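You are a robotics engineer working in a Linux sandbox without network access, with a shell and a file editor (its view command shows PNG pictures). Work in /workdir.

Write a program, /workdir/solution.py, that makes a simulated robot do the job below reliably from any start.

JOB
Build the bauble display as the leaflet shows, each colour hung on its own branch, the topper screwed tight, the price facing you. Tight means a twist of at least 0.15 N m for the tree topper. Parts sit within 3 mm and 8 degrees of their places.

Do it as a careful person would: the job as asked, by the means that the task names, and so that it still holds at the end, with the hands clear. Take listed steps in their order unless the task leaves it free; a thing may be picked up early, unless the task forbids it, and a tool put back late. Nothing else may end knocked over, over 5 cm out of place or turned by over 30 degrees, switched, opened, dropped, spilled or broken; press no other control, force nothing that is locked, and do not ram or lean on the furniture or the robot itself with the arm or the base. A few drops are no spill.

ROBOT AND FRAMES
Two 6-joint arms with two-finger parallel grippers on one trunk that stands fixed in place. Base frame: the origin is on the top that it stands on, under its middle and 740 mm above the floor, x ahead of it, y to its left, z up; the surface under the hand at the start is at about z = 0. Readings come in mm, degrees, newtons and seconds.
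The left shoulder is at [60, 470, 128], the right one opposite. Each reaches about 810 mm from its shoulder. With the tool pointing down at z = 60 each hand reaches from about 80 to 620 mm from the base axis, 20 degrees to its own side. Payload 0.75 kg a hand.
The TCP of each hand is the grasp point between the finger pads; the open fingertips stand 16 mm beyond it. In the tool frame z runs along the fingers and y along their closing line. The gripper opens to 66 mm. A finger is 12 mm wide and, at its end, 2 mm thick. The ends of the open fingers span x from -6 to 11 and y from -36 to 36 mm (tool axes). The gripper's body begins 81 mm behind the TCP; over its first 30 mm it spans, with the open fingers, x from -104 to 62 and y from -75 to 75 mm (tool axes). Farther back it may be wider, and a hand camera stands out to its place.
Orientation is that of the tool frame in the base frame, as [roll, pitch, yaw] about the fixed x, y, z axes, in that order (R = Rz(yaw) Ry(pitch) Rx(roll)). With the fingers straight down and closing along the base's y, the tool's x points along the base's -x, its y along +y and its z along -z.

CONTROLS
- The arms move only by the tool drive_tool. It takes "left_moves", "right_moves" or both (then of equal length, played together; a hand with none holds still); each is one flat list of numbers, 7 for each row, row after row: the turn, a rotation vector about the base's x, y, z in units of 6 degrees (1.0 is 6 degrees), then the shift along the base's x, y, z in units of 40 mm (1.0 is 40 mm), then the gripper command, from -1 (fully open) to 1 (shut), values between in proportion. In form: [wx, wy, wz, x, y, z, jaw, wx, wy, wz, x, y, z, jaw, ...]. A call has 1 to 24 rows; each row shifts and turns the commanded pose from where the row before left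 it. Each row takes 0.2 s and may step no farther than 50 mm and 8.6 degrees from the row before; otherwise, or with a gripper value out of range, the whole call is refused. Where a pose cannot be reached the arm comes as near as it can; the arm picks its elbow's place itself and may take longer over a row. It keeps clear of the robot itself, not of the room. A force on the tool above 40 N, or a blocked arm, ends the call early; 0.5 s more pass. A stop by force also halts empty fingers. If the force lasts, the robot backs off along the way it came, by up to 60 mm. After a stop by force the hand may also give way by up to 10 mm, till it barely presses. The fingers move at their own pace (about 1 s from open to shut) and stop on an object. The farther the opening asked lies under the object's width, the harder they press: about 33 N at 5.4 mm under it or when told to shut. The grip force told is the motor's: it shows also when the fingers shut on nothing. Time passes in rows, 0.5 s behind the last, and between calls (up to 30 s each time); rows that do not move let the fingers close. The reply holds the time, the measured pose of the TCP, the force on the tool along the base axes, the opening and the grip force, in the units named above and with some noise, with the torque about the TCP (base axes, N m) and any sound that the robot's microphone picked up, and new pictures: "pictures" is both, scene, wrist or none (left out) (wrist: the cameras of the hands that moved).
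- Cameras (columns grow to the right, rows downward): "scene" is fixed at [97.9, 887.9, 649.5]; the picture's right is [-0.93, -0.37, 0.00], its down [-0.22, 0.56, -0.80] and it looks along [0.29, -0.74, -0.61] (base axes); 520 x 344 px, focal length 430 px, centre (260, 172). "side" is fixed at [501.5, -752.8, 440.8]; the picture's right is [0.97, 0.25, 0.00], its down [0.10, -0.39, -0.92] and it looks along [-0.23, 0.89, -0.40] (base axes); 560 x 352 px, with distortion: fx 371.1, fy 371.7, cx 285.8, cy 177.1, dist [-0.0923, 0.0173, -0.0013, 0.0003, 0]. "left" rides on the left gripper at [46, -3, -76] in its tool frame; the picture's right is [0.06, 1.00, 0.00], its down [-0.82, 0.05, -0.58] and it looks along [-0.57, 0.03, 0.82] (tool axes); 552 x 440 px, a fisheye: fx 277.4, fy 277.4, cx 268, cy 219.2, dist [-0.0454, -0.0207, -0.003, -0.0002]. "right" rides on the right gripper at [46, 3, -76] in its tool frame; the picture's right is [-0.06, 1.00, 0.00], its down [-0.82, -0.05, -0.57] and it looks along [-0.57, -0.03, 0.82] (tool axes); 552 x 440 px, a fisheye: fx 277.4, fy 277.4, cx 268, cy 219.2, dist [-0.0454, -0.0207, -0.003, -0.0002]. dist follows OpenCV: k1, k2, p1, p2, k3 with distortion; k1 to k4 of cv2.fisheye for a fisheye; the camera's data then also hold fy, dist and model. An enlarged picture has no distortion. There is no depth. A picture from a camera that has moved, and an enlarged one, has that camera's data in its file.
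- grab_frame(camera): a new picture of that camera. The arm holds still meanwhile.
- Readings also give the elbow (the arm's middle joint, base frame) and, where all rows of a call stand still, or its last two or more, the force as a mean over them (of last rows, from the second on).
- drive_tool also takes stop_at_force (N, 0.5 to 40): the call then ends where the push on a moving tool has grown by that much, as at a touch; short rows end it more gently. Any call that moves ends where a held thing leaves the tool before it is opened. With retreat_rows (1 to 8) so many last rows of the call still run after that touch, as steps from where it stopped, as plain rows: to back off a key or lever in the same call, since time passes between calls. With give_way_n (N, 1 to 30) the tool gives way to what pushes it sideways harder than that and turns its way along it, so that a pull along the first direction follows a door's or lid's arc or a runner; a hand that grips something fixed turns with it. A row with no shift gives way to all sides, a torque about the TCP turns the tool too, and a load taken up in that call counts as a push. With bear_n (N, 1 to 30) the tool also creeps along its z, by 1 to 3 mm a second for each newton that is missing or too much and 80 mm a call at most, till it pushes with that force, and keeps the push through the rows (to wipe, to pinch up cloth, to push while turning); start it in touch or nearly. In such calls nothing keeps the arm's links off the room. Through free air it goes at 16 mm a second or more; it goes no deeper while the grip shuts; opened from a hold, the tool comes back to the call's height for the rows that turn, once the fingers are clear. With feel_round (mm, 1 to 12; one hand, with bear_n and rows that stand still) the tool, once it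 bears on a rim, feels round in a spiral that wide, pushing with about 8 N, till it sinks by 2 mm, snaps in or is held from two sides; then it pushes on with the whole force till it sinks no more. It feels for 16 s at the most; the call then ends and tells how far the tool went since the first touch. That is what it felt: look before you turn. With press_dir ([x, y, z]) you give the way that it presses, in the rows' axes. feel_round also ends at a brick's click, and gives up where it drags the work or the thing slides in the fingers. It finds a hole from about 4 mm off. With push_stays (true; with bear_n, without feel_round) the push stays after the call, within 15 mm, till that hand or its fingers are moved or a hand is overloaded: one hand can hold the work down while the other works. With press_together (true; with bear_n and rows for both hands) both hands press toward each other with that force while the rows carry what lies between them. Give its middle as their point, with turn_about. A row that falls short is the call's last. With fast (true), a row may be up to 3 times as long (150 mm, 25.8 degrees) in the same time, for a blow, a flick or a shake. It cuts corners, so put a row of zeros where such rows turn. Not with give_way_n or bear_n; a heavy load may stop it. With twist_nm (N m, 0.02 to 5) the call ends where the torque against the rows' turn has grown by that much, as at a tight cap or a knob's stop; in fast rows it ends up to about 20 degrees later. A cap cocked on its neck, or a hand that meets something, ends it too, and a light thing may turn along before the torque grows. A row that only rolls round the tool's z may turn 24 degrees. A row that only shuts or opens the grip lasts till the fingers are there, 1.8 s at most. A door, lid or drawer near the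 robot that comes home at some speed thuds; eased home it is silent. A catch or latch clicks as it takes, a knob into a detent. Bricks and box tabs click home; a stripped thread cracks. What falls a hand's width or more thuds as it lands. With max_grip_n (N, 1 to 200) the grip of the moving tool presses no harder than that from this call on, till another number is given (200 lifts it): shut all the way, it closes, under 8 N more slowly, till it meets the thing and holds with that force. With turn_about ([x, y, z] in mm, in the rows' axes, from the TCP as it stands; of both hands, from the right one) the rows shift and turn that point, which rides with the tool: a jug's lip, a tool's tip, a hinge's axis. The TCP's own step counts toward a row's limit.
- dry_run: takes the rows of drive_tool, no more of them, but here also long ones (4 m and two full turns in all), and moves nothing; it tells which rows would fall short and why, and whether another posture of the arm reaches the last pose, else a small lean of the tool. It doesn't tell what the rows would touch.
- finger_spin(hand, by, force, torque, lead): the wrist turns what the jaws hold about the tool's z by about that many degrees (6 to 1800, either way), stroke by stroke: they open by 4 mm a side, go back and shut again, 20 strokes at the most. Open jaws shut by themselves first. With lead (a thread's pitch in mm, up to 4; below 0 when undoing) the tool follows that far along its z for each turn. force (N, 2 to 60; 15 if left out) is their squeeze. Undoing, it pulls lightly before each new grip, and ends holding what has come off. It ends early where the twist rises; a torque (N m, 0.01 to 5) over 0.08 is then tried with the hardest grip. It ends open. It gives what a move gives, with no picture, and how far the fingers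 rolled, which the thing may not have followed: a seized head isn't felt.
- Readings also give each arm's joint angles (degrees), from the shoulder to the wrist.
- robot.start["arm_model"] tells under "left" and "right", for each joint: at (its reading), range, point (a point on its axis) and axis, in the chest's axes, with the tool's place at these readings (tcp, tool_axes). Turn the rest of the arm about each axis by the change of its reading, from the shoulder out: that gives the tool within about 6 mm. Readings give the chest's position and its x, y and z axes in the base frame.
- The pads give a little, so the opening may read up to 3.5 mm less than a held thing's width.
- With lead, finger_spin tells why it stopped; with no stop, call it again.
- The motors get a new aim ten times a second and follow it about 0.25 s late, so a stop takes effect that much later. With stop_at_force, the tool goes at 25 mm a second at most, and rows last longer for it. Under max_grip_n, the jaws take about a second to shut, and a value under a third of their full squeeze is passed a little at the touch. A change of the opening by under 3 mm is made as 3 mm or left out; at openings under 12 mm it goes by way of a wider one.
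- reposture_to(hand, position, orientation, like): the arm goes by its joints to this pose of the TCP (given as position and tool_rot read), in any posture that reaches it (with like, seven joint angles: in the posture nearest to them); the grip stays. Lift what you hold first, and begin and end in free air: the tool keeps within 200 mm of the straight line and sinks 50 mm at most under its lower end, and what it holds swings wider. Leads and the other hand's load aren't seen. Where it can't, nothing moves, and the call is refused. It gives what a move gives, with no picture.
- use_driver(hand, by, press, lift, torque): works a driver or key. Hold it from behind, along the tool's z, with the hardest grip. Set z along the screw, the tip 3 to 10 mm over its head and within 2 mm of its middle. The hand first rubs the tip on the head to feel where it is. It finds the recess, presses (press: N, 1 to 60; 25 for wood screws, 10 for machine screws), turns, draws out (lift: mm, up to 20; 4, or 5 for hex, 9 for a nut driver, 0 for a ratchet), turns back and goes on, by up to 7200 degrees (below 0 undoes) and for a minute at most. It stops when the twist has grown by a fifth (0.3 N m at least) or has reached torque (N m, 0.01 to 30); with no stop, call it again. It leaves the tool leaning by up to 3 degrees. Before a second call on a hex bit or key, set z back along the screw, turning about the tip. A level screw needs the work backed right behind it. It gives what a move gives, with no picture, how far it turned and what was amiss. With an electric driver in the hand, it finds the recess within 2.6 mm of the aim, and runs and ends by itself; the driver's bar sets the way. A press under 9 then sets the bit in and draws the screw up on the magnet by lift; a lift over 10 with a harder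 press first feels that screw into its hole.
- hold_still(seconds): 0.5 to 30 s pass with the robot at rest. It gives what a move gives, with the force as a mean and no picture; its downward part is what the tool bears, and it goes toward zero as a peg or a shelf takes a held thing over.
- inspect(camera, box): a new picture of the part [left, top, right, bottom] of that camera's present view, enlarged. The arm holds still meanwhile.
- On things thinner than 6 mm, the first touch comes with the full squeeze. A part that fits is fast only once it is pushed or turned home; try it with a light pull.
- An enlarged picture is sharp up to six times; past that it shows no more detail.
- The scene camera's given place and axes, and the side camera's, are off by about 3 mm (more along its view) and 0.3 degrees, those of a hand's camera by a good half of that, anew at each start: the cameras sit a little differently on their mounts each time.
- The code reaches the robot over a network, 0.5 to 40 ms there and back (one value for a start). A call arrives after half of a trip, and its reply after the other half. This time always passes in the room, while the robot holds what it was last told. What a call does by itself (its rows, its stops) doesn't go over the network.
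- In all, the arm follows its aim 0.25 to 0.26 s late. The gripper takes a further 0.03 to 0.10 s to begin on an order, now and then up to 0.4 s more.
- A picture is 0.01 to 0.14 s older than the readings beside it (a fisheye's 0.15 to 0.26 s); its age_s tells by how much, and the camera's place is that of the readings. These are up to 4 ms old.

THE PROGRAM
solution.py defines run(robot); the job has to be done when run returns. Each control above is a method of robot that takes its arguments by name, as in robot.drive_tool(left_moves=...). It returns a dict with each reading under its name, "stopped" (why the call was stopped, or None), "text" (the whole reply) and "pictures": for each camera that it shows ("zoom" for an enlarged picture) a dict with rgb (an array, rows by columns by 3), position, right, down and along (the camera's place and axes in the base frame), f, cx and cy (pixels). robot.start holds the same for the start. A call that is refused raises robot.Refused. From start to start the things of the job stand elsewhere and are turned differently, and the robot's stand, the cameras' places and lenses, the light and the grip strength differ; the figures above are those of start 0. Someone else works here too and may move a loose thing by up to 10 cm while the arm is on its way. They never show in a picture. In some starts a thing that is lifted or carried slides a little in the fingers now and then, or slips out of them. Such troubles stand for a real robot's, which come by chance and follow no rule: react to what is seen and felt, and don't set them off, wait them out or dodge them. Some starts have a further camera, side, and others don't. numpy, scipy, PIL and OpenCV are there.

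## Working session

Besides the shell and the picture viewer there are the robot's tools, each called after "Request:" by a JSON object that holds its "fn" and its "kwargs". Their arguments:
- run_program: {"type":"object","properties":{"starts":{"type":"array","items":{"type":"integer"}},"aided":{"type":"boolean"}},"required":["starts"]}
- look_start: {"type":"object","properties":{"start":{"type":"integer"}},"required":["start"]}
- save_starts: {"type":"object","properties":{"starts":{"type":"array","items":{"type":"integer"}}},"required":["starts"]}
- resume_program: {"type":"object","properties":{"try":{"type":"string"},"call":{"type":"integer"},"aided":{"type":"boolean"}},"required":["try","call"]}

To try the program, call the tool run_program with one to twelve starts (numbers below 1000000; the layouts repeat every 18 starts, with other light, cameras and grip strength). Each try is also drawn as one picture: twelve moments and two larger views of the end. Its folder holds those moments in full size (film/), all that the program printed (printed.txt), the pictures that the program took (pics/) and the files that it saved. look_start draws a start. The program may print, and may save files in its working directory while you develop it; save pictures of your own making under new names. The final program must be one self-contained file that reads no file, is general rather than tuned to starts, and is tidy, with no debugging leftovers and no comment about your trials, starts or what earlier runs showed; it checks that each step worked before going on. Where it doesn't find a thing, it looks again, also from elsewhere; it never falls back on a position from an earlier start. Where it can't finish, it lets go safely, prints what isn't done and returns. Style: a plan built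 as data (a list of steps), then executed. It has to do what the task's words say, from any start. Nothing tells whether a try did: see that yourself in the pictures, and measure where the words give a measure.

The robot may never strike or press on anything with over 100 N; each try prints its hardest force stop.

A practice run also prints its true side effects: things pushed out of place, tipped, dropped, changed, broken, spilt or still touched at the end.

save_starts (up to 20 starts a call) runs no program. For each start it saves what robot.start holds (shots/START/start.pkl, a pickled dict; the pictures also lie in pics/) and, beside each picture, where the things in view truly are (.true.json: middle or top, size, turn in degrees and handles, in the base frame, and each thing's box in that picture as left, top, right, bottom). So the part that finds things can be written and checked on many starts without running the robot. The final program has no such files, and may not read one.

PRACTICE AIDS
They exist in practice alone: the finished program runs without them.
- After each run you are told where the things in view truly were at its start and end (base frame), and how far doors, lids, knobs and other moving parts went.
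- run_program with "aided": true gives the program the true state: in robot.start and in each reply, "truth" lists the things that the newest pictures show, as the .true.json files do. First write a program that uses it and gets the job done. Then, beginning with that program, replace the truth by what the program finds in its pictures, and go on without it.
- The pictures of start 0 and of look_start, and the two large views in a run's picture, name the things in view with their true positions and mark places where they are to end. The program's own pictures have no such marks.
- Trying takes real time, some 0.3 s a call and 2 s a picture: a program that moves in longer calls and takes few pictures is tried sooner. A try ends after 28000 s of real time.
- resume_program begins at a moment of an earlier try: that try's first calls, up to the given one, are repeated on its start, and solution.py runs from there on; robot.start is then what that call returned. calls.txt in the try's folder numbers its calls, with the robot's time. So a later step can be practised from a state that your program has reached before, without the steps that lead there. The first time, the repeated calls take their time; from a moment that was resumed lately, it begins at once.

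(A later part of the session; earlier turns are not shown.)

```bash
cd /workdir && cat src/_head.py src/a_geom.py src/b_kin.py src/c_vision.py
```

```text
from collections import namedtuple
from functools import lru_cache
from itertools import islice, product

import cv2
import numpy as np
from scipy.optimize import least_squares
from scipy.spatial import ConvexHull
from scipy.spatial.transform import Rotation

# ---------------------------------------------------------------- poses

def turn(vector):
    """Rotation matrix of a rotation vector in degrees."""
    return cv2.Rodrigues(np.radians(np.asarray(vector, float)))[0]


def turn_vector(R):
    return np.degrees(Rotation.from_matrix(R).as_rotvec())


def rot_x(a):
    return turn([a, 0, 0])


def rot_y(a):
    return turn([0, a, 0])


def rot_z(a):
    return turn([0, 0, a])


def pose(p=(0, 0, 0), R=None):
    T = np.eye(4)
    T[:3, 3] = p
    if R is not None:
        T[:3, :3] = R
    return T


def upright(x, y, z=0.0, yaw=0.0):
    return pose((x, y, z), rot_z(yaw))


def inverse(T):
    return pose(-T[:3, :3].T @ T[:3, 3], T[:3, :3].T)


def carry(T, points):
    return np.asarray(points, float) @ T[:3, :3].T + T[:3, 3]


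def shifted(T, d):
    return pose(T[:3, 3] + d, T[:3, :3])


def nudged(T, d):
    """T shifted by d[:3] and turned by d[3:] about its own origin, in the outer axes."""
    return pose(T[:3, 3] + d[:3], turn(d[3:]) @ T[:3, :3])


def difference(A, B):
    """The nudge that takes B to A."""
    return np.r_[A[:3, 3] - B[:3, 3], turn_vector(A[:3, :3] @ B[:3, :3].T)]


def heading(v):
    return float(np.degrees(np.arctan2(v[1], v[0])))


def wrap(a, period=360.0):
    return (a + period / 2) % period - period / 2


def unit(v):
    v = np.asarray(v, float)
    return v / (np.linalg.norm(v, axis=-1, keepdims=True) + 1e-12)


def lean(T):
    """Degrees between the z axis of T and the vertical."""
    return float(np.degrees(np.arccos(np.clip(T[2, 2], -1, 1))))


def pointing(azimuth, tilt):
    """Tool axes with the fingers tilted from straight down toward an azimuth, closing level."""
    return rot_z(azimuth) @ rot_y(180 - tilt)


# ---------------------------------------------------------------- shapes
# Every shape gives its outline as seen from an eye, what it hides, distances to it, and a cloud.

def along_edges(a, b, spacing):
    """Points spread over the segments a-b, and the segment that each belongs to."""
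    counts = np.maximum(1, np.round(np.linalg.norm(b - a, axis=1) / spacing)).astype(int)
    index = np.repeat(np.arange(len(a)), counts)
    step = np.arange(len(index)) - np.repeat(np.cumsum(counts) - counts, counts)
    return a[index] + ((step + 0.5) / counts[index])[:, None] * (b - a)[index], index


class Solid:
    """The convex hull of some points."""

    def __init__(self, points, material=None, creases=True):
        self.material, self.creases = material, creases
        self.corners = np.asarray(points, float)
        hull = ConvexHull(self.corners)
        self.planes = np.unique(np.round(hull.equations, 6), axis=0)
        edges = []
        for i, (face, neighbours) in enumerate(zip(hull.simplices, hull.neighbors)):
            for k, j in enumerate(neighbours):
                if j > i and hull.equations[i, :3] @ hull.equations[j, :3] < 0.99999:
                    edges.append((face[k - 1], face[k - 2], i, j))
        a, b, i, j = np.array(edges).T
        self.a, self.b = self.corners[a], self.corners[b]
        self.n1, self.n2 = hull.equations[i, :3], hull.equations[j, :3]

    def outline(self, eye, spacing):
        sight = unit(eye - self.a)
        f1, f2 = (sight * self.n1).sum(1), (sight * self.n2).sum(1)
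        rim = (f1 > 0) != (f2 > 0)
        sharp = (self.n1 * self.n2).sum(1) < 0.6
        keep = rim | (sharp & (np.minimum(f1, f2) > 0.15) & self.creases)
        points, i = along_edges(self.a[keep], self.b[keep], spacing)
        return points, unit(self.b - self.a)[keep][i], unit(self.n1 + self.n2)[keep][i], rim[keep][i]

    def hides(self, eye, points, margin):
        start = self.planes[:, :3] @ eye + self.planes[:, 3] - margin
        slope = (points - eye) @ self.planes[:, :3].T
        t = -start / np.where(np.abs(slope) < 1e-9, 1e-9, slope)
        enter = np.where(slope < 0, t, 0).max(1)
        leave = np.where(slope >= 0, t, 1).min(1)
        return enter < np.minimum(leave, 1)

    def distance(self, points):
        return (points @ self.planes[:, :3].T + self.planes[:, 3]).max(1)

    def cloud(self, spacing):
        points = np.vstack([self.corners, along_edges(self.a, self.b, spacing)[0]])
        points = points[np.unique(np.round(points / (0.7 * spacing)), axis=0, return_index=True)[1]]
        return np.c_[points, np.zeros(len(points))]


class Rod:
    """A capsule from a to b; with a = b, a ball."""

    def __init__(self, a, b, radius, material=None):
        self.a, self.b = np.asarray(a, float), np.asarray(b, float)
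        self.radius, self.material = radius, material
        self.length = np.linalg.norm(self.b - self.a)

    def outline(self, eye, spacing):
        if self.length > 0:
            axis = unit(self.b - self.a)
            centres = along_edges(self.a[None], self.b[None], spacing)[0]
            toward = eye - self.a - axis * ((eye - self.a) @ axis)
            side = unit(np.cross(axis, toward))
            across = np.repeat([side, -side], len(centres), axis=0)
            centres = np.vstack([centres, centres])
            tangents = np.tile(axis, (len(centres), 1))
        else:
            toward = eye - self.a
            u = unit(np.cross(toward, [0.3, 0.5, 0.8]))
            v = unit(np.cross(toward, u))
            t = np.linspace(0, 2 * np.pi, max(8, int(2 * np.pi * self.radius / spacing)), endpoint=False)[:, None]
            across, tangents, centres = np.cos(t) * u + np.sin(t) * v, np.cos(t) * v - np.sin(t) * u, self.a
        s = min(self.radius / (np.linalg.norm(toward) + 1e-9), 0.99)
        out = across * np.sqrt(1 - s * s) + unit(toward) * s
        return centres + self.radius * out, tangents, out, np.ones(len(out), bool)

    def hides(self, eye, points, margin):
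        ray, axis, gap = points - eye, self.b - self.a, eye - self.a
        rr, ra, aa = (ray * ray).sum(1), ray @ axis, axis @ axis
        s = np.clip((rr * (gap @ axis) - ra * (ray @ gap)) / (rr * aa - ra * ra + 1e-9), 0, 1)
        t = np.clip((s * ra - ray @ gap) / rr, 0, 1)
        return self.distance(eye + t[:, None] * ray) < margin

    def distance(self, points):
        axis = self.b - self.a
        s = np.clip((points - self.a) @ axis / (axis @ axis + 1e-9), 0, 1)
        return np.linalg.norm(points - self.a - s[:, None] * axis, axis=1) - self.radius

    def cloud(self, spacing):
        spine = np.linspace(self.a, self.b, 1 + int(np.ceil(self.length / max(spacing, self.radius / 2))))
        return np.c_[spine, np.full(len(spine), self.radius)]


class Face:
    """The rim of a flat patch or an opening. Its material is what shows inside."""

    def __init__(self, corners, normal, material="dark"):
        self.a = np.asarray(corners, float)
        self.b = np.roll(self.a, -1, axis=0)
        self.normal, self.material = np.asarray(normal, float), material

    def outline(self, eye, spacing):
        keep = unit(eye - self.a) @ self.normal > 0.15
        points, i = along_edges(self.a[keep], self.b[keep], spacing)
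        tangents = unit(self.b - self.a)[keep][i]
        out = np.cross(tangents, self.normal)
        out *= np.sign(((points - self.a.mean(0)) * out).sum(1))[:, None]
        return points, tangents, out, np.ones(len(out), bool)

    def hides(self, eye, points, margin):
        return np.zeros(len(points), bool)

    def distance(self, points):
        return np.full(len(points), np.inf)

    def cloud(self, spacing):
        return np.zeros((0, 4))


class Body:
    """Shapes that move as one. Its cloud is a set of balls (x, y, z, radius) spread over them."""

    def __init__(self, shapes, spacing=5.0):
        self.shapes = shapes
        self.cloud = np.vstack([shape.cloud(spacing) for shape in shapes])
        self.low = (self.cloud[:, :3] - self.cloud[:, 3:]).min(0)
        self.high = (self.cloud[:, :3] + self.cloud[:, 3:]).max(0)

    def cloud_at(self, place):
        return np.c_[carry(place, self.cloud[:, :3]), self.cloud[:, 3]]

    def gap(self, place, cloud, most=40.0):
        """The distance from this body at a place to a cloud, told up to a limit."""
        points, radii = (cloud[:, :3] - place[:3, 3]) @ place[:3, :3], cloud[:, 3]
        near = np.maximum(self.low - points, points - self.high).max(1) - radii < most
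        if not near.any():
            return most
        return min(most, *((shape.distance(points[near]) - radii[near]).min() for shape in self.shapes))


def ring(radius, z, sides=32):
    t = 2 * np.pi * (np.arange(sides) + 0.5) / sides
    return np.c_[radius * np.cos(t), radius * np.sin(t), np.full(sides, z)]


def rectangle(half_x, half_y, z, corner=0.0, centre=(0, 0)):
    t = np.radians([0, 30, 60, 90] if corner else [45])
    arcs = [(sx * (half_x - corner + corner * np.cos(a)), sy * (half_y - corner + corner * np.sin(a)))
            for sx, sy in ((1, 1), (-1, 1), (-1, -1), (1, -1)) for a in t[::sx * sy]]
    return np.c_[np.array(arcs) + centre, np.full(len(arcs), z)]


def block(low, high, material=None):
    return Solid(list(product(*zip(low, high))), material)


def lathe(profile, material=None, sides=32):
    return Solid(np.vstack([ring(r, z, sides) for r, z in profile]), material, creases=False)


def ball(centre, radius, material=None):
    return Rod(centre, centre, radius, material)

# ---------------------------------------------------------------- the arms' geometry

SHOULDER = {"left": np.array([60.0, 470.0, 128.0]), "right": np.array([60.0, -470.0, 128.0])}
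UPPER_ARM, FOREARM, HAND = np.array([59.55, 0.0, 300.0]), 300.0, 199.8
JOINT_LOW = np.array([-170, -98, 22, -168, -100, -168.0])
JOINT_HIGH = np.array([170, 66, 156, 168, 121, 168.0])
TOOL_AXES = rot_y(90)


def chain(side, q):
    """The tool's pose, and a point and an axis for each joint."""
    waist = rot_z(q[0])
    elbow = SHOULDER[side] + waist @ rot_y(q[1]) @ UPPER_ARM
    fore = waist @ rot_y(q[1] + q[2] - 90)
    wrist = elbow + FOREARM * fore[:, 0]
    hand = fore @ rot_x(q[3]) @ rot_y(q[4])
    tool = pose(wrist + HAND * hand[:, 0], hand @ rot_x(q[5]) @ TOOL_AXES)
    points = np.array([SHOULDER[side], SHOULDER[side], elbow, wrist, wrist, wrist])
    axes = np.array([waist[:, 2], waist[:, 1], waist[:, 1], fore[:, 0], hand[:, 1], hand[:, 0]])
    return tool, points, axes


def forward(side, q):
    return chain(side, q)[0]


def jacobian(side, q, point=None):
    """Shift (mm) and turn (degrees) of the tool at a point, for a degree of each joint."""
    tool, points, axes = chain(side, q)
    point = tool[:3, 3] if point is None else point
    return np.vstack([np.radians(np.cross(axes, point - points)).T, axes.T])


def joints_for(side, T, near=None):
    """Joint angles that give a tool pose, or None beyond the arm's length."""
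    w = T[:3, 3] - HAND * T[:3, 2] - SHOULDER[side]
    upper = np.linalg.norm(UPPER_ARM)
    c = (w @ w - upper ** 2 - FOREARM ** 2) / (2 * upper * FOREARM)
    if abs(c) > 1:
        return None
    bend, crank = np.arccos(c), np.arctan2(UPPER_ARM[0], UPPER_ARM[2])
    rise = np.arctan2(w[2], np.hypot(w[0], w[1])) + np.arctan2(FOREARM * np.sin(bend), upper + FOREARM * c)
    arm = [heading(w), 90 - np.degrees(crank + rise), np.degrees(bend + crank)]
    M = (rot_z(arm[0]) @ rot_y(arm[1] + arm[2] - 90)).T @ T[:3, :3] @ TOOL_AXES.T
    wrist = np.degrees([np.arctan2(M[1, 0], -M[2, 0]), np.arccos(np.clip(M[0, 0], -1, 1)), np.arctan2(M[0, 1], M[0, 2])])
    if near is not None:
        ways = [near[3:] + wrap(x - near[3:]) for x in (wrist, wrist * [1, -1, 1] + [180, 0, 180])]
        wrist = min(ways, key=lambda x: np.abs(x - near[3:]).sum())
    return np.r_[arm, wrist]


def within_limits(q):
    return q is not None and bool(np.all(q > JOINT_LOW) and np.all(q < JOINT_HIGH))


def read_joints(side, reply):
    """The joint angles, refined by the finer readings of the tool and the elbow."""
    sign = -1 if side == "left" else 1
    q = np.array(reply[side + "_joint angles"])[[0, 1, 3, 4, 5, 6]] * [sign, 1, 1, sign, 1, sign]
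    read = pose(reply[side + "_position"], Rotation.from_euler("xyz", reply[side + "_tool_rot"], degrees=True).as_matrix())
    tool, points, _ = chain(side, q)
    elbow = jacobian(side, q, points[2])[:3] * [1, 1, 0, 0, 0, 0]
    A = np.vstack([jacobian(side, q), 0.3 * elbow, np.eye(6)])
    b = np.r_[difference(read, tool), 0.3 * (reply[side + "_elbow"] - points[2]), np.zeros(6)]
    return q + np.linalg.lstsq(A, b, rcond=None)[0]


class Trail:
    """How an arm's joints trail their commands: they sag under its weight and lag by their friction.

    A Kalman filter for each joint learns an offset of the command and a factor on the friction.
    """
    FRICTION = np.array([0.15, 0.5, 0.5, 0.14, 0.24, 0.19])
    FRICTION_PER_SAG = np.array([0, 0.5, 0.3, 0.3, 0.3, 0])
    SOFTNESS = np.array([[0, 0, 0], [1.1, 0.68, 0.4], [0, 0.33, 0.2], [0, 0, 0.4], [0, 0, 0.5], [0, 0, 0]]) / 300

    def __init__(self, side):
        self.side, self.push = side, np.zeros(6)
        self.state, self.doubt = np.tile([0.0, 1.0], (6, 1)), np.tile(np.diag([0.09, 0.09]), (6, 1, 1))

    def terms(self, q):
        tool, points, axes = chain(self.side, q)
        links = np.array([points[2] - points[1], points[3] - points[2], tool[:3, 3] - points[3]])
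        sag = (self.SOFTNESS * (axes @ np.cross(links, [0, 0, -1]).T)).sum(1)
        return sag, np.c_[np.ones(6), (self.FRICTION + self.FRICTION_PER_SAG * np.abs(sag)) * self.push]

    def aim(self, q):
        """The pose to command so that the joints, pushed as they are now, come to rest at q."""
        sag, terms = self.terms(q)
        return forward(self.side, q - sag + (terms * self.state).sum(1))

    def age(self, offset, friction=0.0):
        self.doubt = self.doubt + np.diag([offset, friction])

    def learn(self, q, aim, moved):
        sag, terms = self.terms(q)
        miss = joints_for(self.side, aim, q) - q + sag - (terms * self.state).sum(1)
        for j in np.flatnonzero(moved):
            shared = self.doubt[j] @ terms[j]
            gain = shared / (terms[j] @ shared + 0.03)
            self.state[j] += gain * np.clip(miss[j], -1, 1)
            self.doubt[j] -= np.outer(gain, shared)
# ---------------------------------------------------------------- pictures

def ramp(x, zero, one):
    return np.clip((x - zero) / (one - zero), 0, 1)


# How much a pixel looks like each material, from its redness u, blueness v and lightness l,
# all as logarithms and measured against the table top.
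MATERIALS = {
    "brass": lambda u, v, l: ramp(v, -0.27, -0.5) * ramp(u, -0.05, 0.08) * ramp(u, 0.9, 0.7),
    "green": lambda u, v, l: ramp(u, -0.05, -0.25) * ramp(v, 0.1, -0.03),
    "brown": lambda u, v, l: ramp(u, 0.04, 0.11) * ramp(u, 0.55, 0.4) * ramp(u + v, -0.08, -0.02) * ramp(v, 0.08, 0.0) * ramp(l, -0.1, -0.4),
< truncated lines 373-377 >
    "blue": lambda u, v, l: ramp(u, -0.05, -0.25) * ramp(v, 0.05, 0.2),
    "gold": lambda u, v, l: ramp(u, -0.05, 0.0) * ramp(u, 0.14, 0.09) * ramp(v, -0.03, -0.07) * ramp(v, -0.4, -0.3) * ramp(l, -1.2, -0.8),
    "plywood": lambda u, v, l: ramp(u, 0.04, 0.12) * ramp(u, 0.6, 0.45) * ramp(v, -0.03, -0.12) * ramp(v, -0.55, -0.4),
    "reddish": lambda u, v, l: ramp(u, 0.3, 0.55),
    "dark": lambda u, v, l: ramp(l, 0.2, -2.0),
}


def table_tint(rgb):
    """The colour of the table and the wall, which fill most of a wide picture."""
    c = rgb[::3, ::3].reshape(-1, 3) + 1.0
    u, v = np.log(c[:, 0] / c[:, 1]), np.log(c[:, 2] / c[:, 1])
    plain = (c[:, 1] > 60) & (np.abs(u) < 0.3) & (v > -0.45) & (v < 0.1)
    return np.exp([np.median(u[plain]), 0, np.median(v[plain])])


def sample(image, uv):
    xy = np.ascontiguousarray(uv, np.float32).reshape(-1, uv.shape[-2], 2)
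    out = [cv2.remap(image, xy[k:k + 30000], None, cv2.INTER_LINEAR, borderMode=cv2.BORDER_REPLICATE) for k in range(0, len(xy), 30000)]
    return np.concatenate(out).reshape(uv.shape[:-1] + image.shape[2:])


def camera_pose(data):
    axes = np.array([data["right"], data["down"], data["along"]], float).T
    return pose(data["position"], Rotation.from_matrix(axes).as_matrix())


class Picture:
    """A picture with its lens, its camera's pose, and what of the robot covers part of it."""

    def __init__(self, data, tint, camera=None, cover=()):
        self.camera, self.cover = camera_pose(data) if camera is None else camera, list(cover)
        self.f, self.centre = data["f"], np.array([data["cx"], data["cy"]]) - 0.5
        self.dist = data["dist"] if data.get("model") == "fisheye" else None
        self.colour = cv2.GaussianBlur(data["rgb"].astype(np.float32), (0, 0), 0.7) / tint.astype(np.float32)
        self.size = np.array(self.colour.shape[1::-1])
        logs = np.log(self.colour + 6)
        u, v, green = logs[..., 0] - logs[..., 1], logs[..., 2] - logs[..., 1], logs[..., 1]
        plain = (np.abs(u) < 0.04) & (np.abs(v) < 0.04) & (green > np.log(70))
        level = np.median(green[plain]) if plain.mean() > 0.05 else np.log(140)
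        self.features, self.maps = (u, v, green - level), {}
        self.unclaimed = np.ones(green.shape, np.float32)

    def material(self, name):
        if name not in self.maps:
            self.maps[name] = MATERIALS[name](*self.features).astype(np.float32)
        return self.maps[name]

    def bent(self, angle):
        return angle * (1 + sum(k * angle ** (2 * i + 2) for i, k in enumerate(self.dist)))

    def project(self, points):
        """Pixels of points given in the camera's frame."""
        if self.dist is None:
            return self.centre + self.f * points[:, :2] / np.maximum(points[:, 2:], 1e-3)
        r = np.linalg.norm(points[:, :2], axis=1, keepdims=True) + 1e-9
        return self.centre + self.f * points[:, :2] / r * self.bent(np.minimum(np.arctan2(r, points[:, 2:]), 1.3))

    def rays(self, uv):
        xy = (np.atleast_2d(uv) - self.centre) / self.f
        if self.dist is not None:
            r, angles = np.linalg.norm(xy, axis=1, keepdims=True) + 1e-9, np.linspace(0, 1.3, 200)
            xy = xy / r * np.tan(np.interp(r, self.bent(angles), angles))
        return unit(np.c_[xy, np.ones(len(xy))])

    def shows(self, points, border=4):
        uv = self.project(points)
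        return (unit(points)[:, 2] > 0.5) & np.all((uv > border) & (uv < self.size - 1 - border), axis=1)

    def share_in_view(self, points):
        """The share of some points of the room that lie in the picture, clear of the robot."""
        points = carry(inverse(self.camera), points)
        clear = self.shows(points)
        for shapes, place, margin in self.cover:
            for shape in shapes:
                clear &= ~shape.hides(inverse(place)[:3, 3], carry(inverse(place), points), margin)
        return clear.mean()

    def claim(self, shapes, place):
        """Marks the pixels of a thing that has been found, so that they don't count for another."""
        seen = inverse(self.camera) @ place
        for shape in shapes:
            points = carry(seen, shape.outline(inverse(seen)[:3, 3], 4.0)[0])
            if len(points) > 2 and points[:, 2].min() > 20:
                hull = cv2.convexHull(np.round(self.project(points)).astype(np.int32))
                cv2.fillConvexPoly(self.unclaimed, hull, 0)
                cv2.polylines(self.unclaimed, [hull], True, 0, 7)


# ---------------------------------------------------------------- fitting shapes to pictures

class Outline:
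    """Points on the edges of a body that a picture should show."""

    def __init__(self, picture, shapes, place, others, gap=4.0):
        eye = inverse(place)[:3, 3]
        parts, names = [], []
        for shape in shapes:
            if shape.material is None:
                continue
            spacing = max(0.15, gap * np.linalg.norm(shape.a.reshape(-1, 3).mean(0) - eye) / picture.f)
            points, tangents, out, rim = shape.outline(eye, spacing)
            keep = picture.shows(carry(place, points))
            for other in shapes:
                if other is not shape and keep.any():
                    beyond = (rim[keep, None] & (other.material == shape.material)) * (points[keep] - eye)
                    keep[keep] = ~other.hides(eye, points[keep] + beyond, -0.05)
            parts.append(np.c_[points, tangents, out, rim][keep])
            names += [shape.material] * int(keep.sum())
        table, keep = np.vstack(parts), np.ones(len(names), bool)
        for other_shapes, other_place, margin in others:
            back = inverse(other_place)
            points = carry(back @ place, table[:, :3])
            for other in other_shapes:
                keep[keep] = ~other.hides(back[:3, 3], points[keep], margin)
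        table, self.names = table[keep], np.array(names)[keep]
        self.picture, self.points, self.rim = picture, table[:, :3], table[:, 9] > 0
        self.uv = self.pixels(place)
        self.tolerance = np.clip(0.3 * picture.f / np.linalg.norm(self.points - eye, axis=1), 1, 2)
        along = unit(self.pixels(place, 0.05 * table[:, 3:6]) - self.uv)
        self.normals = along[:, ::-1] * [1, -1]
        self.normals *= np.where(((self.pixels(place, 0.05 * table[:, 6:9]) - self.uv) * self.normals).sum(1) < 0, -1, 1)[:, None]

    def pixels(self, place, offset=0.0):
        return self.picture.project(carry(place, self.points + offset))

    def edges(self, reach):
        """For each point the offset of the likeliest edge along its normal, and a weight."""
        steps = np.arange(-reach - 3, reach + 3.1, 0.5)
        uv = self.uv[:, None] + steps[:, None] * self.normals[:, None]
        side = self.normals[:, None, ::-1] * [1.2, -1.2]
        colour = sum(sample(self.picture.colour, uv + k * side) for k in (-1, 0, 1)) / 3
        slope = np.linalg.norm(colour[:, 2:] - colour[:, :-2], axis=2)[:, 4:-4]
        level = colour[:, 5:-5].mean(2)
        peak = (slope[:, 1:-1] >= slope[:, :-2]) & (slope[:, 1:-1] > slope[:, 2:])
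        trust = ramp(slope / (level + 25), 0.015, 0.09)[:, 1:-1] * peak
        for name in set(self.names):
            rows = self.names == name
            m = sample(self.picture.material(name), uv[rows])
            inner, outer = m[:, 2:-10], m[:, 10:-2]
            if name in ("dark", "marble"):
                trust[rows] *= ramp(inner - outer, 0.0, 0.1)
            elif name in ("gold", "plywood"):
                trust[rows] *= 0.3 + 0.7 * inner
            else:
                trust[rows] *= np.where(self.rim[rows, None], 0.15 * inner + 0.85 * ramp(inner - outer, 0, 0.4), np.minimum(inner, outer))
        offsets = steps[6:-6]
        score = trust * np.exp(-0.8 * (offsets / reach) ** 2) * (slope[:, 1:-1] / (slope.max(1, keepdims=True) + 1e-6)) ** 0.3
        rows, best = np.arange(len(score)), score.argmax(1)
        a, b, c = slope[rows, best], slope[rows, best + 1], slope[rows, best + 2]
        return offsets[best] + 0.25 * np.clip((c - a) / (2 * b - a - c + 1e-6), -1, 1), trust[rows, best]

    def slide(self, reach, turns=(0,)):
        """The shift and turn in the picture that best lays the outline on its materials."""
        blur = max(1.5, reach / 16)
        grid = np.array(list(product(np.arange(-reach, reach + 1, blur), repeat=2)))
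        chosen = np.flatnonzero(self.rim)[::max(1, int(self.rim.sum()) // 150)]
        middle, best = self.uv.mean(0), (-np.inf, self.uv)
        slopes = {}
        for name in set(self.names[chosen]):
            smooth = cv2.GaussianBlur(self.picture.material(name), (0, 0), blur)
            slopes[name] = np.dstack(np.gradient(smooth)[::-1])
        for angle in turns:
            R = rot_z(angle)[:2, :2]
            uv, score = middle + (self.uv - middle) @ R.T, np.zeros(len(grid))
            for name, slope in slopes.items():
                rows = chosen[self.names[chosen] == name]
                score -= (sample(slope, uv[rows] + grid[:, None]) * (self.normals[rows] @ R.T)).sum((1, 2))
            score *= 1 - 0.15 * (grid ** 2).sum(1) / reach ** 2
            if score.max() > best[0]:
                best = (score.max(), uv + grid[score.argmax()])
        return best[1]


class Fit:
    """Finds the numbers x for which layout(x) explains some pictures.

    layout(x) lists, for each picture, (picture, targets, cover): targets are (shapes, place) pairs to
    be matched, cover are (shapes, place, margin) that may hide them; a place is in the camera's frame.
    """

    def __init__(self, layout, spread, slide=0, turns=(0,), reaches=(10, 6, 4, 2.5, 2)):
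        spread = np.asarray(spread, float)
        self.layout, self.prior = layout, np.linalg.inv(spread) if spread.ndim == 2 else np.diag(spread ** -2.0)
        self.x, self.information = np.zeros(len(spread)), self.prior
        self.support, self.counts = [], []
        if slide:
            outlines, slopes = self.linear()
            for outline, J in zip(outlines, slopes):
                if outline.rim.sum() > 10:
                    moved = (outline.slide(slide, turns) - outline.uv).ravel()
                    A, w = J.reshape(-1, len(self.x)), 3.0 / len(J)
                    self.information = self.information + w * A.T @ A
                    self.x = self.x + np.linalg.solve(self.information, w * A.T @ (moved - A @ self.x))
        for reach in reaches:
            self.refine(reach)

    def places(self, x):
        return [place for _, targets, _ in self.layout(x) for _, place in targets]

    def linear(self):
        outlines = [Outline(picture, shapes, place, [(s, p, 0.3) for k, (s, p) in enumerate(targets) if k != i] + list(cover))
                    for picture, targets, cover in self.layout(self.x) for i, (shapes, place) in enumerate(targets)]
        varied = [self.places(self.x + 0.01 * e) for e in np.eye(len(self.x))]
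        return outlines, [np.stack([o.pixels(v[k]) - o.uv for v in varied], axis=2) / 0.01 for k, o in enumerate(outlines)]

    def refine(self, reach):
        self.outlines, slopes = self.linear()
        self.counts = [len(o.uv) for o in self.outlines]
        self.support = [0.0] * len(self.counts)
        if not sum(self.counts):
            return
        A = np.vstack([np.einsum("nk,nkx->nx", o.normals, J) for o, J in zip(self.outlines, slopes)])
        offsets, trust = np.hstack([o.edges(reach) for o in self.outlines if len(o.uv)])
        step = np.zeros(len(self.x))
        for scale in np.geomspace(reach, max(0.5, reach / 5), 6):
            w = trust / (1 + ((offsets - A @ step) / scale) ** 2) ** 2 / max(1.5, reach / 2) ** 2
            self.information = self.prior + (A.T * w) @ A
            step = np.linalg.solve(self.information, (A.T * w) @ offsets - self.prior @ self.x)
        self.x = self.x + step
        self.found = (np.abs(offsets - A @ step) < np.hstack([o.tolerance for o in self.outlines])) & (trust > 0.25)
        self.support = [part.mean() if len(part) else 0.0 for part in np.split(self.found, np.cumsum(self.counts)[:-1])]

    def doubt(self):
        return np.sqrt(np.diag(np.linalg.inv(self.information)))


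def fit_body(pictures, shapes, place, spread, cover=(), **options):
    """The pose near a guess at which some shapes lie on their edges in some pictures."""
    eyes = [inverse(picture.camera) for picture in pictures]
    hidden = [picture.cover + [(other, eye @ at, 0.5) for other, at in cover] for picture, eye in zip(pictures, eyes)]
    fit = Fit(lambda x: [(picture, [(shapes, eye @ nudged(place, x))], others) for picture, eye, others in zip(pictures, eyes, hidden)],
              spread, **options)
    return nudged(place, fit.x), fit


def best_fit(pictures, shapes, place, spread, cover, slide, enough, turns=(0,)):
    """Like fit_body, but where too little of the outline is found it tries again from farther off."""
    fits = []
    for options in (dict(), dict(slide=slide / 2, turns=turns), dict(slide=slide, turns=turns)):
        fits.append(fit_body(pictures, shapes, place, spread, cover, reaches=(14, 10, 6, 4, 2.5, 2), **options))
        if min(fits[-1][1].support) > enough:
            break
    return max(fits, key=lambda found: np.dot(found[1].support, found[1].counts))


def likeness(picture, probes, places):
    """For each of some poses, how well a part's probes show their materials."""
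    seen, score = inverse(picture.camera) @ places, 1.0
    for material, share, points in probes:
        points = (points @ seen[:, :3, :3].transpose(0, 2, 1) + seen[:, None, :3, 3]).reshape(-1, 3)
        values = sample(picture.material(material) * picture.unclaimed, picture.project(points).reshape(len(places), -1, 2))
        score = score * (values * picture.shows(points).reshape(values.shape)).mean(1) / share
    return score


def sightings(picture, kind, rests, spots, most):
    """The likeliest poses of a part that rests in one of some ways at one of some spots."""
    material, _, points = kind.probes[0]
    places = np.tile(rests[0], (len(spots), 1, 1))
    places[:, :2, 3] += spots
    core = carry(inverse(rests[0]), ring(5, 0, 5) + [0, 0, carry(rests[0], points)[:, 2].mean()])
    spots = spots[likeness(picture, [(material, 1, core)], places) > 0.1]
    if not len(spots):
        return []
    places = np.tile(np.array(rests), (len(spots), 1, 1, 1))
    places[:, :, :2, 3] += spots[:, None]
    places = places.reshape(-1, 4, 4)
    score = np.hstack([likeness(picture, kind.probes, part) for part in np.array_split(places, 1 + len(places) // 20000)])
    found = []
    while score.max() > 0.35 and len(found) < most:
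        near = np.linalg.norm(places[:, :2, 3] - places[score.argmax(), :2, 3], axis=1) < 20
        best = np.flatnonzero(near & (score > 0.93 * score.max()))
        found.append(places[best[np.linalg.norm(places[best, :2, 3] - places[best, :2, 3].mean(0), axis=1).argmin()]])
        score[near] = 0
    return found
```

```bash
cd /workdir && sed -n 8,24p src/c_vision.py; cat src/d_models.py
```

```text
# all as logarithms and measured against the table top.
MATERIALS = {
    "brass": lambda u, v, l: ramp(v, -0.27, -0.5) * ramp(u, -0.05, 0.08) * ramp(u, 0.9, 0.7),
    "green": lambda u, v, l: ramp(u, -0.05, -0.25) * ramp(v, 0.1, -0.03),
    "brown": lambda u, v, l: ramp(u, 0.04, 0.11) * ramp(u, 0.55, 0.4) * ramp(u + v, -0.08, -0.02) * ramp(v, 0.08, 0.0) * ramp(l, -0.1, -0.4),
    "wood": lambda u, v, l: ramp(u, 0.03, 0.09) * ramp(u, 0.45, 0.3) * ramp(v, -0.06, -0.15) * ramp(v, -0.55, -0.4) * ramp(l, -0.7, -0.3),
    "bead": lambda u, v, l: ramp(u, 0.03, 0.09) * ramp(u, 0.45, 0.3) * ramp(v, -0.06, -0.15) * ramp(v, -0.55, -0.4) * ramp(l, -1.6, -1.1),
    "marble": lambda u, v, l: ramp(l + 3 * v, -0.2, 0.5) * ramp(np.abs(u), 0.1, 0.05),
    "red": lambda u, v, l: ramp(u, 0.45, 0.75) * ramp(v - 0.2 * u, 0.08, -0.04),
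    "pink": lambda u, v, l: ramp(u, 0.2, 0.4) * ramp(v - 0.2 * u, -0.04, 0.08),
    "blue": lambda u, v, l: ramp(u, -0.05, -0.25) * ramp(v, 0.05, 0.2),
    "gold": lambda u, v, l: ramp(u, -0.05, 0.0) * ramp(u, 0.14, 0.09) * ramp(v, -0.03, -0.07) * ramp(v, -0.4, -0.3) * ramp(l, -1.2, -0.8),
    "plywood": lambda u, v, l: ramp(u, 0.04, 0.12) * ramp(u, 0.6, 0.45) * ramp(v, -0.03, -0.12) * ramp(v, -0.55, -0.4),
    "reddish": lambda u, v, l: ramp(u, 0.3, 0.55),
    "dark": lambda u, v, l: ramp(l, 0.2, -2.0),
}



# ---------------------------------------------------------------- the hand's shape

WIDEST = 66.0
PAD = np.array([3.4, 0.0, 16.0])
PALM = Body([block((-35, -75, -100), (22, 75, -79)), block((20, -9, -93), (63, 9, -71)),
             block((-105, -28, -150), (-55, 28, -108)), block((-60, -32, -200), (28, 32, -100))], 12)


def finger(sign, width, sections, material=None):
    """A finger from its cross sections: (z, least x, most x, inner y, outer y)."""
    return Solid([(x, sign * (width / 2 + y), z) for z, x0, x1, y0, y1 in sections for x in (x0, x1) for y in (y0, y1)],
                 material, creases=False)


@lru_cache(None)
def fingers(width):
    sections = [(16, -2, 8.5, 0, 2), (-52, -29, 31, 2.5, 25), (-80, -20, 20, 3.5, 25)]
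    return Body([finger(sign, width, sections) for sign in (1, -1)], 8)


def fingertips(width):
    return [finger(sign, width, [(16, -1.4, 7.6, 0, 1.6), (0, -7.6, 11, 1.2, 7.2)], "dark") for sign in (1, -1)]


# ---------------------------------------------------------------- the kit

BASE_TOP, POST_TOP, STUD_TOP = 30.0, 269.0, 283.0
ROD, BEAD = 3.3, 6.0
SLOT = np.array([0.0, -48.0, BASE_TOP])
POST = Body([Solid(np.vstack([rectangle(4, 4, BASE_TOP), rectangle(4, 4, 265), rectangle(2.9, 2.9, POST_TOP)]), "brass", creases=False),
             lathe([(2.9, POST_TOP), (2.9, STUD_TOP - 1.5), (2.0, STUD_TOP)], "brass", 16)])
SLAB = Body([Solid(np.vstack([rectangle(65, 65, 0, 4), rectangle(65, 65, BASE_TOP - 0.1, 4)])),
             Face(rectangle(65, 65, BASE_TOP, 4), (0, 0, 1), "marble"),
             Face(rectangle(15.3, 2.2, BASE_TOP, centre=SLOT[:2]), (0, 0, 1))], 8)


def spun(step, rest=pose(), whole=360):
    return [upright(0, 0, 0, yaw) @ rest for yaw in np.arange(0, whole, step)]


class Grip:
    """The tool's pose on a part that has a point between the pads, some way behind their ends; span is the part's width there."""

    def __init__(self, span, point, azimuth, tilt, depth, roll=0.0, frame=pose()):
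        self.tool = frame @ pose(point, pointing(azimuth, tilt) @ rot_z(roll)) @ pose((0, 0, depth) - PAD)
        self.span, self.opening = span, span + (18 if span > 10 else 13)


class Sleeve:
    """Every kind of part tells:

    body: its shapes.
    probes: (material, share, points), where that share of the points shows the material from any side.
    standing, lying: its poses at the origin as it is laid out, and as it may be after a fall.
    crisp: the share of its outline that a picture may be expected to show.
    grips, loose_grips: ways to hold it, for fitting it and for merely standing it elsewhere.
    """
    crisp = 0.85

    def __init__(self, height):
        self.half = half = height / 2
        self.body = Body([lathe([(11, -half), (11, half)], "brown"),
                          Face(ring(6.3, half, 16), (0, 0, 1)), Face(ring(6.3, -half, 16), (0, 0, -1))])
        self.probes = [("brown", 0.9, np.vstack([ring(7, z, 4) for z in np.linspace(3 - half, half - 8, 5)]))]
        self.standing, self.lying = [pose((0, 0, half))], spun(15, pose((0, 0, 11), rot_y(90)), 180)
        self.symmetries = spun(10)
        self.grips = [Grip(22, (0, 0, half - 11), azimuth, 49, 9) for azimuth in range(0, 360, 10)]
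        self.loose_grips = [Grip(22, (0, 0, half - 11), azimuth, tilt, 9, roll)
                            for azimuth in range(0, 360, 15) for tilt, roll in ((0, 0), (25, 0), (60, 0), (35, 180), (45, 180))]


class Branch:
    crisp, half = 0.75, 7.0

    def __init__(self, hangers):
        self.hangers = hangers
        beads = np.array([(side * (x + d), 0, 0) for side in (1, -1) for x in hangers for d in (-13, 13)], float)
        self.end = beads[:, 0].max()
        shapes = [block((-12, -12, -7), (12, 12, 7), "green")] + [Rod((12 * s, 0, 0), (self.end * s, 0, 0), ROD, "green") for s in (1, -1)]
        shapes += [ball(bead, BEAD, "bead") for bead in beads] + [Face(rectangle(4.15, 4.15, z), (0, 0, z / 7)) for z in (7, -7)]
        self.body = Body(shapes)
        rod = [(side * x, 0, 0) for side in (1, -1) for x in (20, *hangers)]
        self.probes = [("green", 0.9, np.vstack([rectangle(8, 8, 3), rod])), ("wood", 0.9, beads)]
        self.standing, self.lying = spun(2, pose((0, 0, 7)), 180), []
        self.symmetries = spun(180)
        self.grips = [Grip(24, (-5, 0, 3.5), 0, 47, 6, frame=end) for end in self.symmetries]
        self.loose_grips = [Grip(24, (0, 0, 3.5), 0, tilt, 6, frame=end) for end in self.symmetries for tilt in (0, 15, 30, 45)]
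        self.loose_grips += [Grip(2 * ROD, (x, 0, 0), 0, tilt, 2.5, frame=end @ pose(R=rot_x(aside)))
                             for end in self.symmetries for x in (-24, 24) for aside in (20, -20) for tilt in (0, 20)]


class Topper:
    crisp, half = 0.6, 0.0
    body = Body([lathe([(12, 0), (12, 10), (8, 12.5)], "brass"),
                 lathe([(8, 12.5), (14, 18), (16.7, 26), (15, 33.5), (5, 47.3)], "brass", 20),
                 lathe([(5, 47.3), (7.3, 52.5), (3.9, 58)], "brass", 16), lathe([(3.9, 58), (0.9, 82)], "brass", 12)])
    probes = [("brass", 0.85, np.vstack([ring(8, 4, 4), ring(12, 26, 6), [(0, 0, 40), (0, 0, 52), (0, 0, 62)]]))]
    standing, lying, symmetries = [pose()], spun(15, pose((-26, 0, 12), rot_y(80))), spun(10)
    grips = [Grip(33, (0, 0, 27), azimuth, 32, 10) for azimuth in range(0, 360, 10)]
    loose_grips = [Grip(33, (0, 0, 27), azimuth, tilt, 10, roll)
                   for azimuth in range(0, 360, 15) for tilt, roll in ((0, 0), (45, 0), (60, 0), (32, 180), (45, 180))]


ARC = np.array([0.0, 0.0, 51.0])
HOOK = np.array([(x, 0, z) for x, z in [(0, 26), (0, 32.5), (-7.5, 40.5), (-7.5, 51), (-5.3, 56.3), (0, 58.5), (5.3, 56.3), (7.5, 51), (7.5, 50)]])


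class Bauble:
    """Its hook opens toward +x."""
    crisp, half = 0.45, 0.0
    standing, symmetries = [upright(0, 0, 27, 90)], [pose()]
    lying = [T for roll in (90, -90) for T in spun(20, pose((0, 0, 20), rot_y(109) @ rot_z(roll)))]
    grips = [Grip(1.6, ARC, 180, tilt, -2.5) for tilt in (41, 38, 44, 48, 53)]
    loose_grips = []

    def __init__(self, colour):
        shapes = [ball((0, 0, 1), 19.4, "reddish" if colour in ("red", "pink") else colour), lathe([(7.2, 18.5), (6, 26.2)], "brass", 12)]
        self.body = Body(shapes + [Rod(a, b, 0.8, "brass") for a, b in zip(HOOK, HOOK[1:])])
        self.probes = [(colour, 0.7 if colour == "red" else 0.5, np.vstack([ring(14, 0, 12), ring(8, -8, 4)])),
                       ("brass", 0.5, np.vstack([ring(4, 25, 6), ring(5, 21, 6)]))]


TAB = 8.0


class Tag:
    """Its price is on the side of -y, and its cut edges are dark."""
    crisp, half = 0.6, 0.0
    plate = rectangle(29, 16, 0, 4, (0, TAB + 16))[:, [0, 2, 1]]
    body = Body([Solid(np.vstack([plate - (0, 2, 0), plate + (0, 2, 0)])), block((-15, -2, 0), (15, 2, TAB)),
                 Face(plate - (0, 2, 0), (0, -1, 0), "plywood"), Face(plate + (0, 2, 0), (0, 1, 0), "plywood"),
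                 Face([(x * s, y * s, z) for s in (1, -1) for x, y, z in ((25, -2, 40), (28.8, -2, 37.4), (28.8, 2, 37.4), (25, 2, 40))], (0, 0, 1))])
    probes = [("reddish", 0.3, np.array(list(product(range(-16, 17, 4), [-2.0], (19, 24, 29))))),
              ("plywood", 0.9, np.array([(x, -2, z) for x in (-25, 25) for z in (14, 24, 34)] + [(x, -2, 37.5) for x in (-15, 0, 15)]))]
    standing, symmetries = spun(10, pose((0, 0, 4.5))), [pose()]
    lying = [T for face in (90, -90) for T in spun(10, pose((0, 0, 2), rot_x(face)) @ pose((0, 0, -24)))]
    grips = [Grip(4, (-8, 0, 21), 0, tilt, 8, roll, end) for end, tilt, roll in product(spun(180), (28, 34, 22, 40), (0, 180))]
    loose_grips = []


KIT = [("longest branch", Branch((65, 122)), 1), ("long branch", Branch((98,)), 1),
       ("short branch", Branch((74,)), 1), ("shortest branch", Branch((50,)), 1),
       ("long sleeve", Sleeve(75), 1), ("short sleeve", Sleeve(36), 3), ("topper", Topper(), 1),
       ("pink bauble", Bauble("pink"), 2), ("red bauble", Bauble("red"), 4), ("blue bauble", Bauble("blue"), 2),
       ("gold bauble", Bauble("gold"), 2), ("price tag", Tag(), 1)]


class Thing:
    """A part, with what is known of its pose: its place in the room, in the hand, or its seat on the base.

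    home is the place from which it was last taken, and goal the seat that it is being brought to.
    """

    def __init__(self, name, kind):
        self.name, self.kind, self.body = name, kind, kind.body
        self.place = self.in_hand = self.seat = self.home = self.goal = None

    @property
    def lost(self):
        return self.place is None and self.in_hand is None


SPOTS = np.array(list(product(np.arange(90, 520, 2.5), np.arange(-290, 560, 2.5))))


def recognise(pictures, things, spots=SPOTS, fallen=False):
    """Gives a place to each thing without one that some pictures show well enough."""
    def take(thing):
        for picture in pictures:
            picture.claim(thing.body.shapes, thing.place)

    for thing in things:
        if thing.place is not None:
            take(thing)
    for _, kind, _ in KIT:
        missing = [thing for thing in things if thing.kind is kind and thing.lost]
        candidates = []
        for picture, rests in product(pictures if missing else [], [kind.standing] + [kind.lying] * (fallen and len(kind.lying) > 0)):
            for guess in sightings(picture, kind, rests, spots, len(missing) + 3):
                if isinstance(kind, Tag) and carry(inverse(guess), picture.camera[:3, 3])[1] > 0:
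                    guess = guess @ upright(0, -4, 0, 180)
                place, fit = fit_body([picture], kind.body.shapes, guess, [5, 5, 1.5, 0.3, 0.3, 12], reaches=(6, 4, 2.5, 2))
                candidates.append((fit.support[0] / kind.crisp * picture.share_in_view(kind.body.cloud_at(place)[:, :3]), picture, place))
        for thing in missing:
            scores = [edges * min(1, likeness(picture, kind.probes, place[None])[0]) ** 2 for edges, picture, place in candidates]
            for score, (_, _, place) in sorted(zip(scores, candidates), key=lambda pair: -pair[0]):
                cloud = kind.body.cloud_at(place)
                if score > 0.6 and all(other.body.gap(other.place, cloud) > -3 for other in things if other.place is not None):
                    thing.place = place
                    take(thing)
                    break
```

```bash
cd /workdir && cat src/e_arm.py
```

```text
# ---------------------------------------------------------------- the room

class Trouble(Exception):
    """Something did not go as it should."""


class BadGrip(Trouble):
    """The hand has to put down what it holds, and take it anew."""

    def __init__(self, arm):
        super().__init__("the %s does not sit well in the %s hand" % (arm.held.name, arm.side))


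class Room:
    """What an arm has to keep clear of: a floor, large bodies with flat faces, and a cloud."""

    def __init__(self, floor, slabs, clouds):
        self.floor, self.slabs = floor, slabs
        self.cloud = np.vstack(clouds + [body.cloud_at(place) for body, place in slabs])

    def gap(self, body, place):
        own = body.cloud_at(place)
        return min((own[:, 2] - own[:, 3]).min() - self.floor, body.gap(place, self.cloud),
                   *(slab.gap(at, own) for slab, at in self.slabs))


PEDESTAL = Rod((0, 0, 0), (0, 0, 120), 72).cloud(20)


def limbs(side, q):
    points = chain(side, q)[1]
    return [Rod(points[1], points[2], 50), Rod(points[2], points[3], 38)]


def slack(side, q, room, width, load=None):
    """Room to spare round an arm in a posture; load is a body with its pose in the hand."""
    if not within_limits(q):
        return -np.inf
    tool = forward(side, q)
    links = limbs(side, q)
    own = np.vstack([PEDESTAL + [*SHOULDER[side][:2], 0, 0], links[0].cloud(20)])
    gaps = [room.gap(fingers(round(width)), tool), room.gap(PALM, tool) - 5, PALM.gap(tool, own)]
    gaps += [(link.distance(room.cloud[:, :3]) - room.cloud[:, 3]).min() - 15 for link in links]
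    if load:
        gaps += [room.gap(load[0], tool @ load[1]), load[0].gap(tool @ load[1], own)]
    return min(gaps)


def sweep(side, a, b):
    """About how far the hand's farthest point goes between two postures."""
    d = difference(forward(side, b), forward(side, a))
    return max(np.linalg.norm(d[:3]) + 2.6 * np.linalg.norm(d[3:]), 3 * np.abs(b - a).max())


def find_way(side, start, goal, room_at, margin, growth):
    """Postures that lead from start to goal, found by growing a tree from each end, or None.

    The room to spare has to grow with the distance from the ends, up to a margin.
    """
    ends = [(end, room_at(end) - 1.5) for end in (start, goal)]

    def free(a, b):
        steps = np.linspace(a, b, 2 + int(sweep(side, a, b) / 14))[1:]
        return all(room_at(q) >= min(margin, *(spare + growth * sweep(side, end, q) for end, spare in ends))
                   for q in steps[np.argsort(np.arange(len(steps)) * 0.618 % 1)])

    def branch(tree, q):
        for way in sorted(tree, key=lambda way: np.abs(way[-1] - q) @ [6, 6, 6, 3, 3, 2])[:2]:
            if free(way[-1], q):
                return way + [q]

    if free(start, goal):
        return [goal]
    dice, trees = np.random.default_rng(0), ([[start]], [[goal]])
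    for k in range(700):
        near, size = start + (goal - start) * dice.choice([0, 1, dice.random()]), 0.3 + dice.random() * min(3, k / 25)
        tool = forward(side, near)
        drift = 25 * unit(SHOULDER[side] - tool[:3, 3]) + [0, 0, 35]
        q = joints_for(side, nudged(tool, size * dice.normal([*drift, 0, 0, 0], [40, 40, 40, 8, 8, 8])), near)
        if q is None or room_at(q) < margin / 2:
            continue
        ways = [branch(tree, q) for tree in trees]
        if all(ways):
            way = ways[0] + ways[1][-2::-1]
            for i in range(len(way) - 2, 0, -1):
                if free(way[i - 1], way[i + 1]):
                    del way[i]
            return way[1:]
        for tree, way in zip(trees, ways):
            if way:
                tree.append(way)


# ---------------------------------------------------------------- an arm with its camera

class Arm:
    """Poses here are true ones: the joints' readings are corrected by calibrated offsets."""

    def __init__(self, cell, side):
        self.cell, self.side = cell, side
        self.offsets, self.opening, self.trace = np.zeros(6), WIDEST, []
        self.held, self.grip, self.pinch = None, None, 0.0
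        self.read = read_joints(side, cell.reply)
        self.trail = Trail(side)
        self.aim = self.trail.aim(self.read)
        start = cell.reply["pictures"][side]
        self.tint = table_tint(start["rgb"])
        self.lens = Picture(start, self.tint)
        self.mount = self.told_mount = inverse(forward(side, self.read)) @ self.lens.camera

    @property
    def q(self):
        return self.read + self.offsets

    @property
    def tool(self):
        return forward(self.side, self.q)

    @property
    def width(self):
        return self.cell.reply[self.side + "_grip_width"]

    @property
    def load(self):
        return self.held and (self.held.body, self.held.in_hand)

    def cloud(self):
        return np.vstack([PALM.cloud_at(self.tool), fingers(round(self.width)).cloud_at(self.tool)] +
                         [limb.cloud(20) for limb in limbs(self.side, self.q)])

    def posture(self, tool, near=None):
        q = joints_for(self.side, tool, near)
        return q if within_limits(q) else None

    def drive(self, aims, rest=0, **options):
        """Plays commanded poses as rows. Tells whether they ran to their end."""
        jaw = 1 - 2 * float(np.clip(self.opening, 0, WIDEST)) / WIDEST
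        aims = list(aims) + [aims[-1] if aims else self.aim] * rest
        for first in range(0, len(aims), 24):
            part = [self.aim] + aims[first:first + 24]
            steps = [difference(b, a) for a, b in zip(part, part[1:])]
            rows = [float(x) for d in steps for x in (*d[3:] / 6, *d[:3] / 40, jaw)]
            reply = self.cell.call("drive_tool", **{self.side + "_moves": rows}, **options)
            short = any("out of reach" in key for key in reply)
            self.aim = self.trail.aim(self.read) if short else forward(self.side, self.read) if reply["stopped"] else part[-1]
            if self.held and self.width < self.pinch / 2:
                raise Trouble("the %s has slipped out of the %s hand" % (self.held.name, self.side))
            if short or reply["stopped"]:
                note("STOP", short, reply["stopped"])
                self.trail.age(1.0)
                return False
        return True

    def follow(self, postures, stride=30.0, rest=0, free=True, **options):
        """Goes through postures, commanding ahead of each joint by its friction and its sag.

        In free air, the miss at the end tells where the command really lies.
        """
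        aims, start, here, step = [], self.q, self.q, np.zeros(6)
        for q in postures:
            step = q - here
            self.trail.push = np.where(np.abs(step) > 0.04, np.sign(step), self.trail.push)
            for between in np.linspace(here, q, 1 + int(np.ceil(sweep(self.side, here, q) / stride + 1e-6)))[1:]:
                aim, last = self.trail.aim(between - self.offsets), (aims or [self.aim])[-1]
                d = difference(aim, last)
                count = int(max(np.linalg.norm(d[:3]) / 48, np.linalg.norm(d[3:]) / 8.4)) + 1
                aims += [nudged(last, d * (k + 1) / count) for k in range(count)]
            here = q
        arrived = self.drive(aims, rest, **options)
        moved = np.abs(self.q - start)
        self.trail.age(4e-4 * (1 + moved.max()), 2.5e-5 * moved.max())
        if arrived and free:
            self.trail.learn(self.read, self.aim, (moved > 0.12) & (np.abs(step) > 0.04))
        return arrived

    def straight(self, start, end, near):
        """Postures along a straight line of the tool, or None where it leaves the arm's reach."""
        d, postures = difference(end, start), []
        for t in np.linspace(0, 1, 2 + int(np.linalg.norm(d * [1, 1, 1, 2, 2, 2]) / 20))[1:]:
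            near = self.posture(nudged(start, d * t), near)
            if near is None:
                return None
            postures.append(near)
        return postures

    def move(self, tool, stride=12.0, **options):
        postures = self.straight(self.tool, tool, self.q)
        if postures is None:
            raise Trouble("a place is out of the %s hand's reach" % self.side)
        self.trace.append(self.tool)
        return self.follow(postures, stride, **options)

    def retrace(self):
        """Backs out of close quarters by the way that the hand came in."""
        for tool in self.trace[::-1]:
            self.move(tool, 8, free=False)
        self.trace = []

    def settle(self, tool, point=PAD):
        """Creeps up to a pose in free air, so that no joint has to turn back. Tells the miss at a point of the hand."""
        way = difference(self.tool, tool)
        left = np.linalg.norm(way[:3])
        for short in [d for d in (7, 3) if left > d + 3] + [0]:
            self.move(nudged(tool, way * short / left), 6)
        return carry(tool, point) - carry(self.tool, point)

    def travel(self, tool, room):
        """Goes to a pose by a way that keeps clear of everything."""
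        goal = self.posture(tool)
        if goal is None:
            raise Trouble("a place is out of the %s hand's reach" % self.side)
        width = max(self.width, self.opening)
        for margin, growth in ((20, 0.12), (14, 0.05), (8, 0.02)):
            way = find_way(self.side, self.q, goal, lambda q: slack(self.side, q, room, width, self.load), margin, growth)
            if way:
                break
        else:
            raise Trouble("there is no free way for the %s hand" % self.side)
        if margin < 20: note("TIGHT WAY", margin)
        self.trace = []
        for q in way:
            ease = q + (self.q - q) * min(1, 15 / (sweep(self.side, self.q, q) + 1e-6))
            if not self.follow([ease, (ease + q) / 2, q], 40):
                raise Trouble("the %s hand was stopped on its way" % self.side)

    def open_to(self, width):
        self.opening = width
        self.drive([], 1)

    def close(self, force=200):
        self.opening = 0.0
        self.drive([], 1, max_grip_n=force)
        self.drive([], 2)
        self.pinch = self.width

    def pinches(self):
        """Whether the opening suits the grip; the pads give a little."""
        return -5.5 < self.width - self.grip.span < 2.5 and self.width >= self.pinch / 2

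    def release(self, place, opening=None):
        """Opens the hand on what it holds, which is then at some place, or lost."""
        self.held.place, self.held.in_hand, self.held = place, None, None
        self.open_to(opening or self.grip.opening)

    def view(self, point, distance, azimuth, tilt, above=0.1):
        """The tool's pose from which its camera has a point ahead, a little clear of the fingers."""
        R = pointing(azimuth, tilt)
        camera = pose(R=R) @ self.mount
        return pose(point - camera[:3, 3] - distance * unit(camera[:3, 2] - above * camera[:3, 1]), R)

    def zoom(self, points, margin=15):
        """An enlarged picture that takes in some points of the room, once the arm has come to rest."""
        self.cell.call("hold_still", seconds=0.7)
        uv = self.lens.project(carry(inverse(self.tool @ self.mount), points))
        low = np.clip(uv.min(0) - margin, 0, self.lens.size - 60)
        high = np.clip(uv.max(0) + margin, low + 60, self.lens.size)
        data = self.cell.call("inspect", camera=self.side, box=[int(x) for x in (*low, *high)])["pictures"]["zoom"]
        self.read = joints_for(self.side, camera_pose(data) @ inverse(self.told_mount), self.read)
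        return Picture(data, self.tint, self.tool @ self.mount, [(fingers(round(self.width + 1)).shapes, inverse(self.mount), 1.0)])

    def calibrate_mount(self):
        """Finds where the camera sits from where it sees the open fingertips."""
        tips = fingertips(self.width)
        picture = self.zoom(carry(self.tool, np.vstack([tip.corners for tip in tips])))
        fit = Fit(lambda x: [(picture, [(tips, inverse(shifted(self.told_mount, x)))], [])], [2.5] * 3, slide=30)
        if fit.support[0] > 0.2:
            self.mount = shifted(self.told_mount, fit.x)
```

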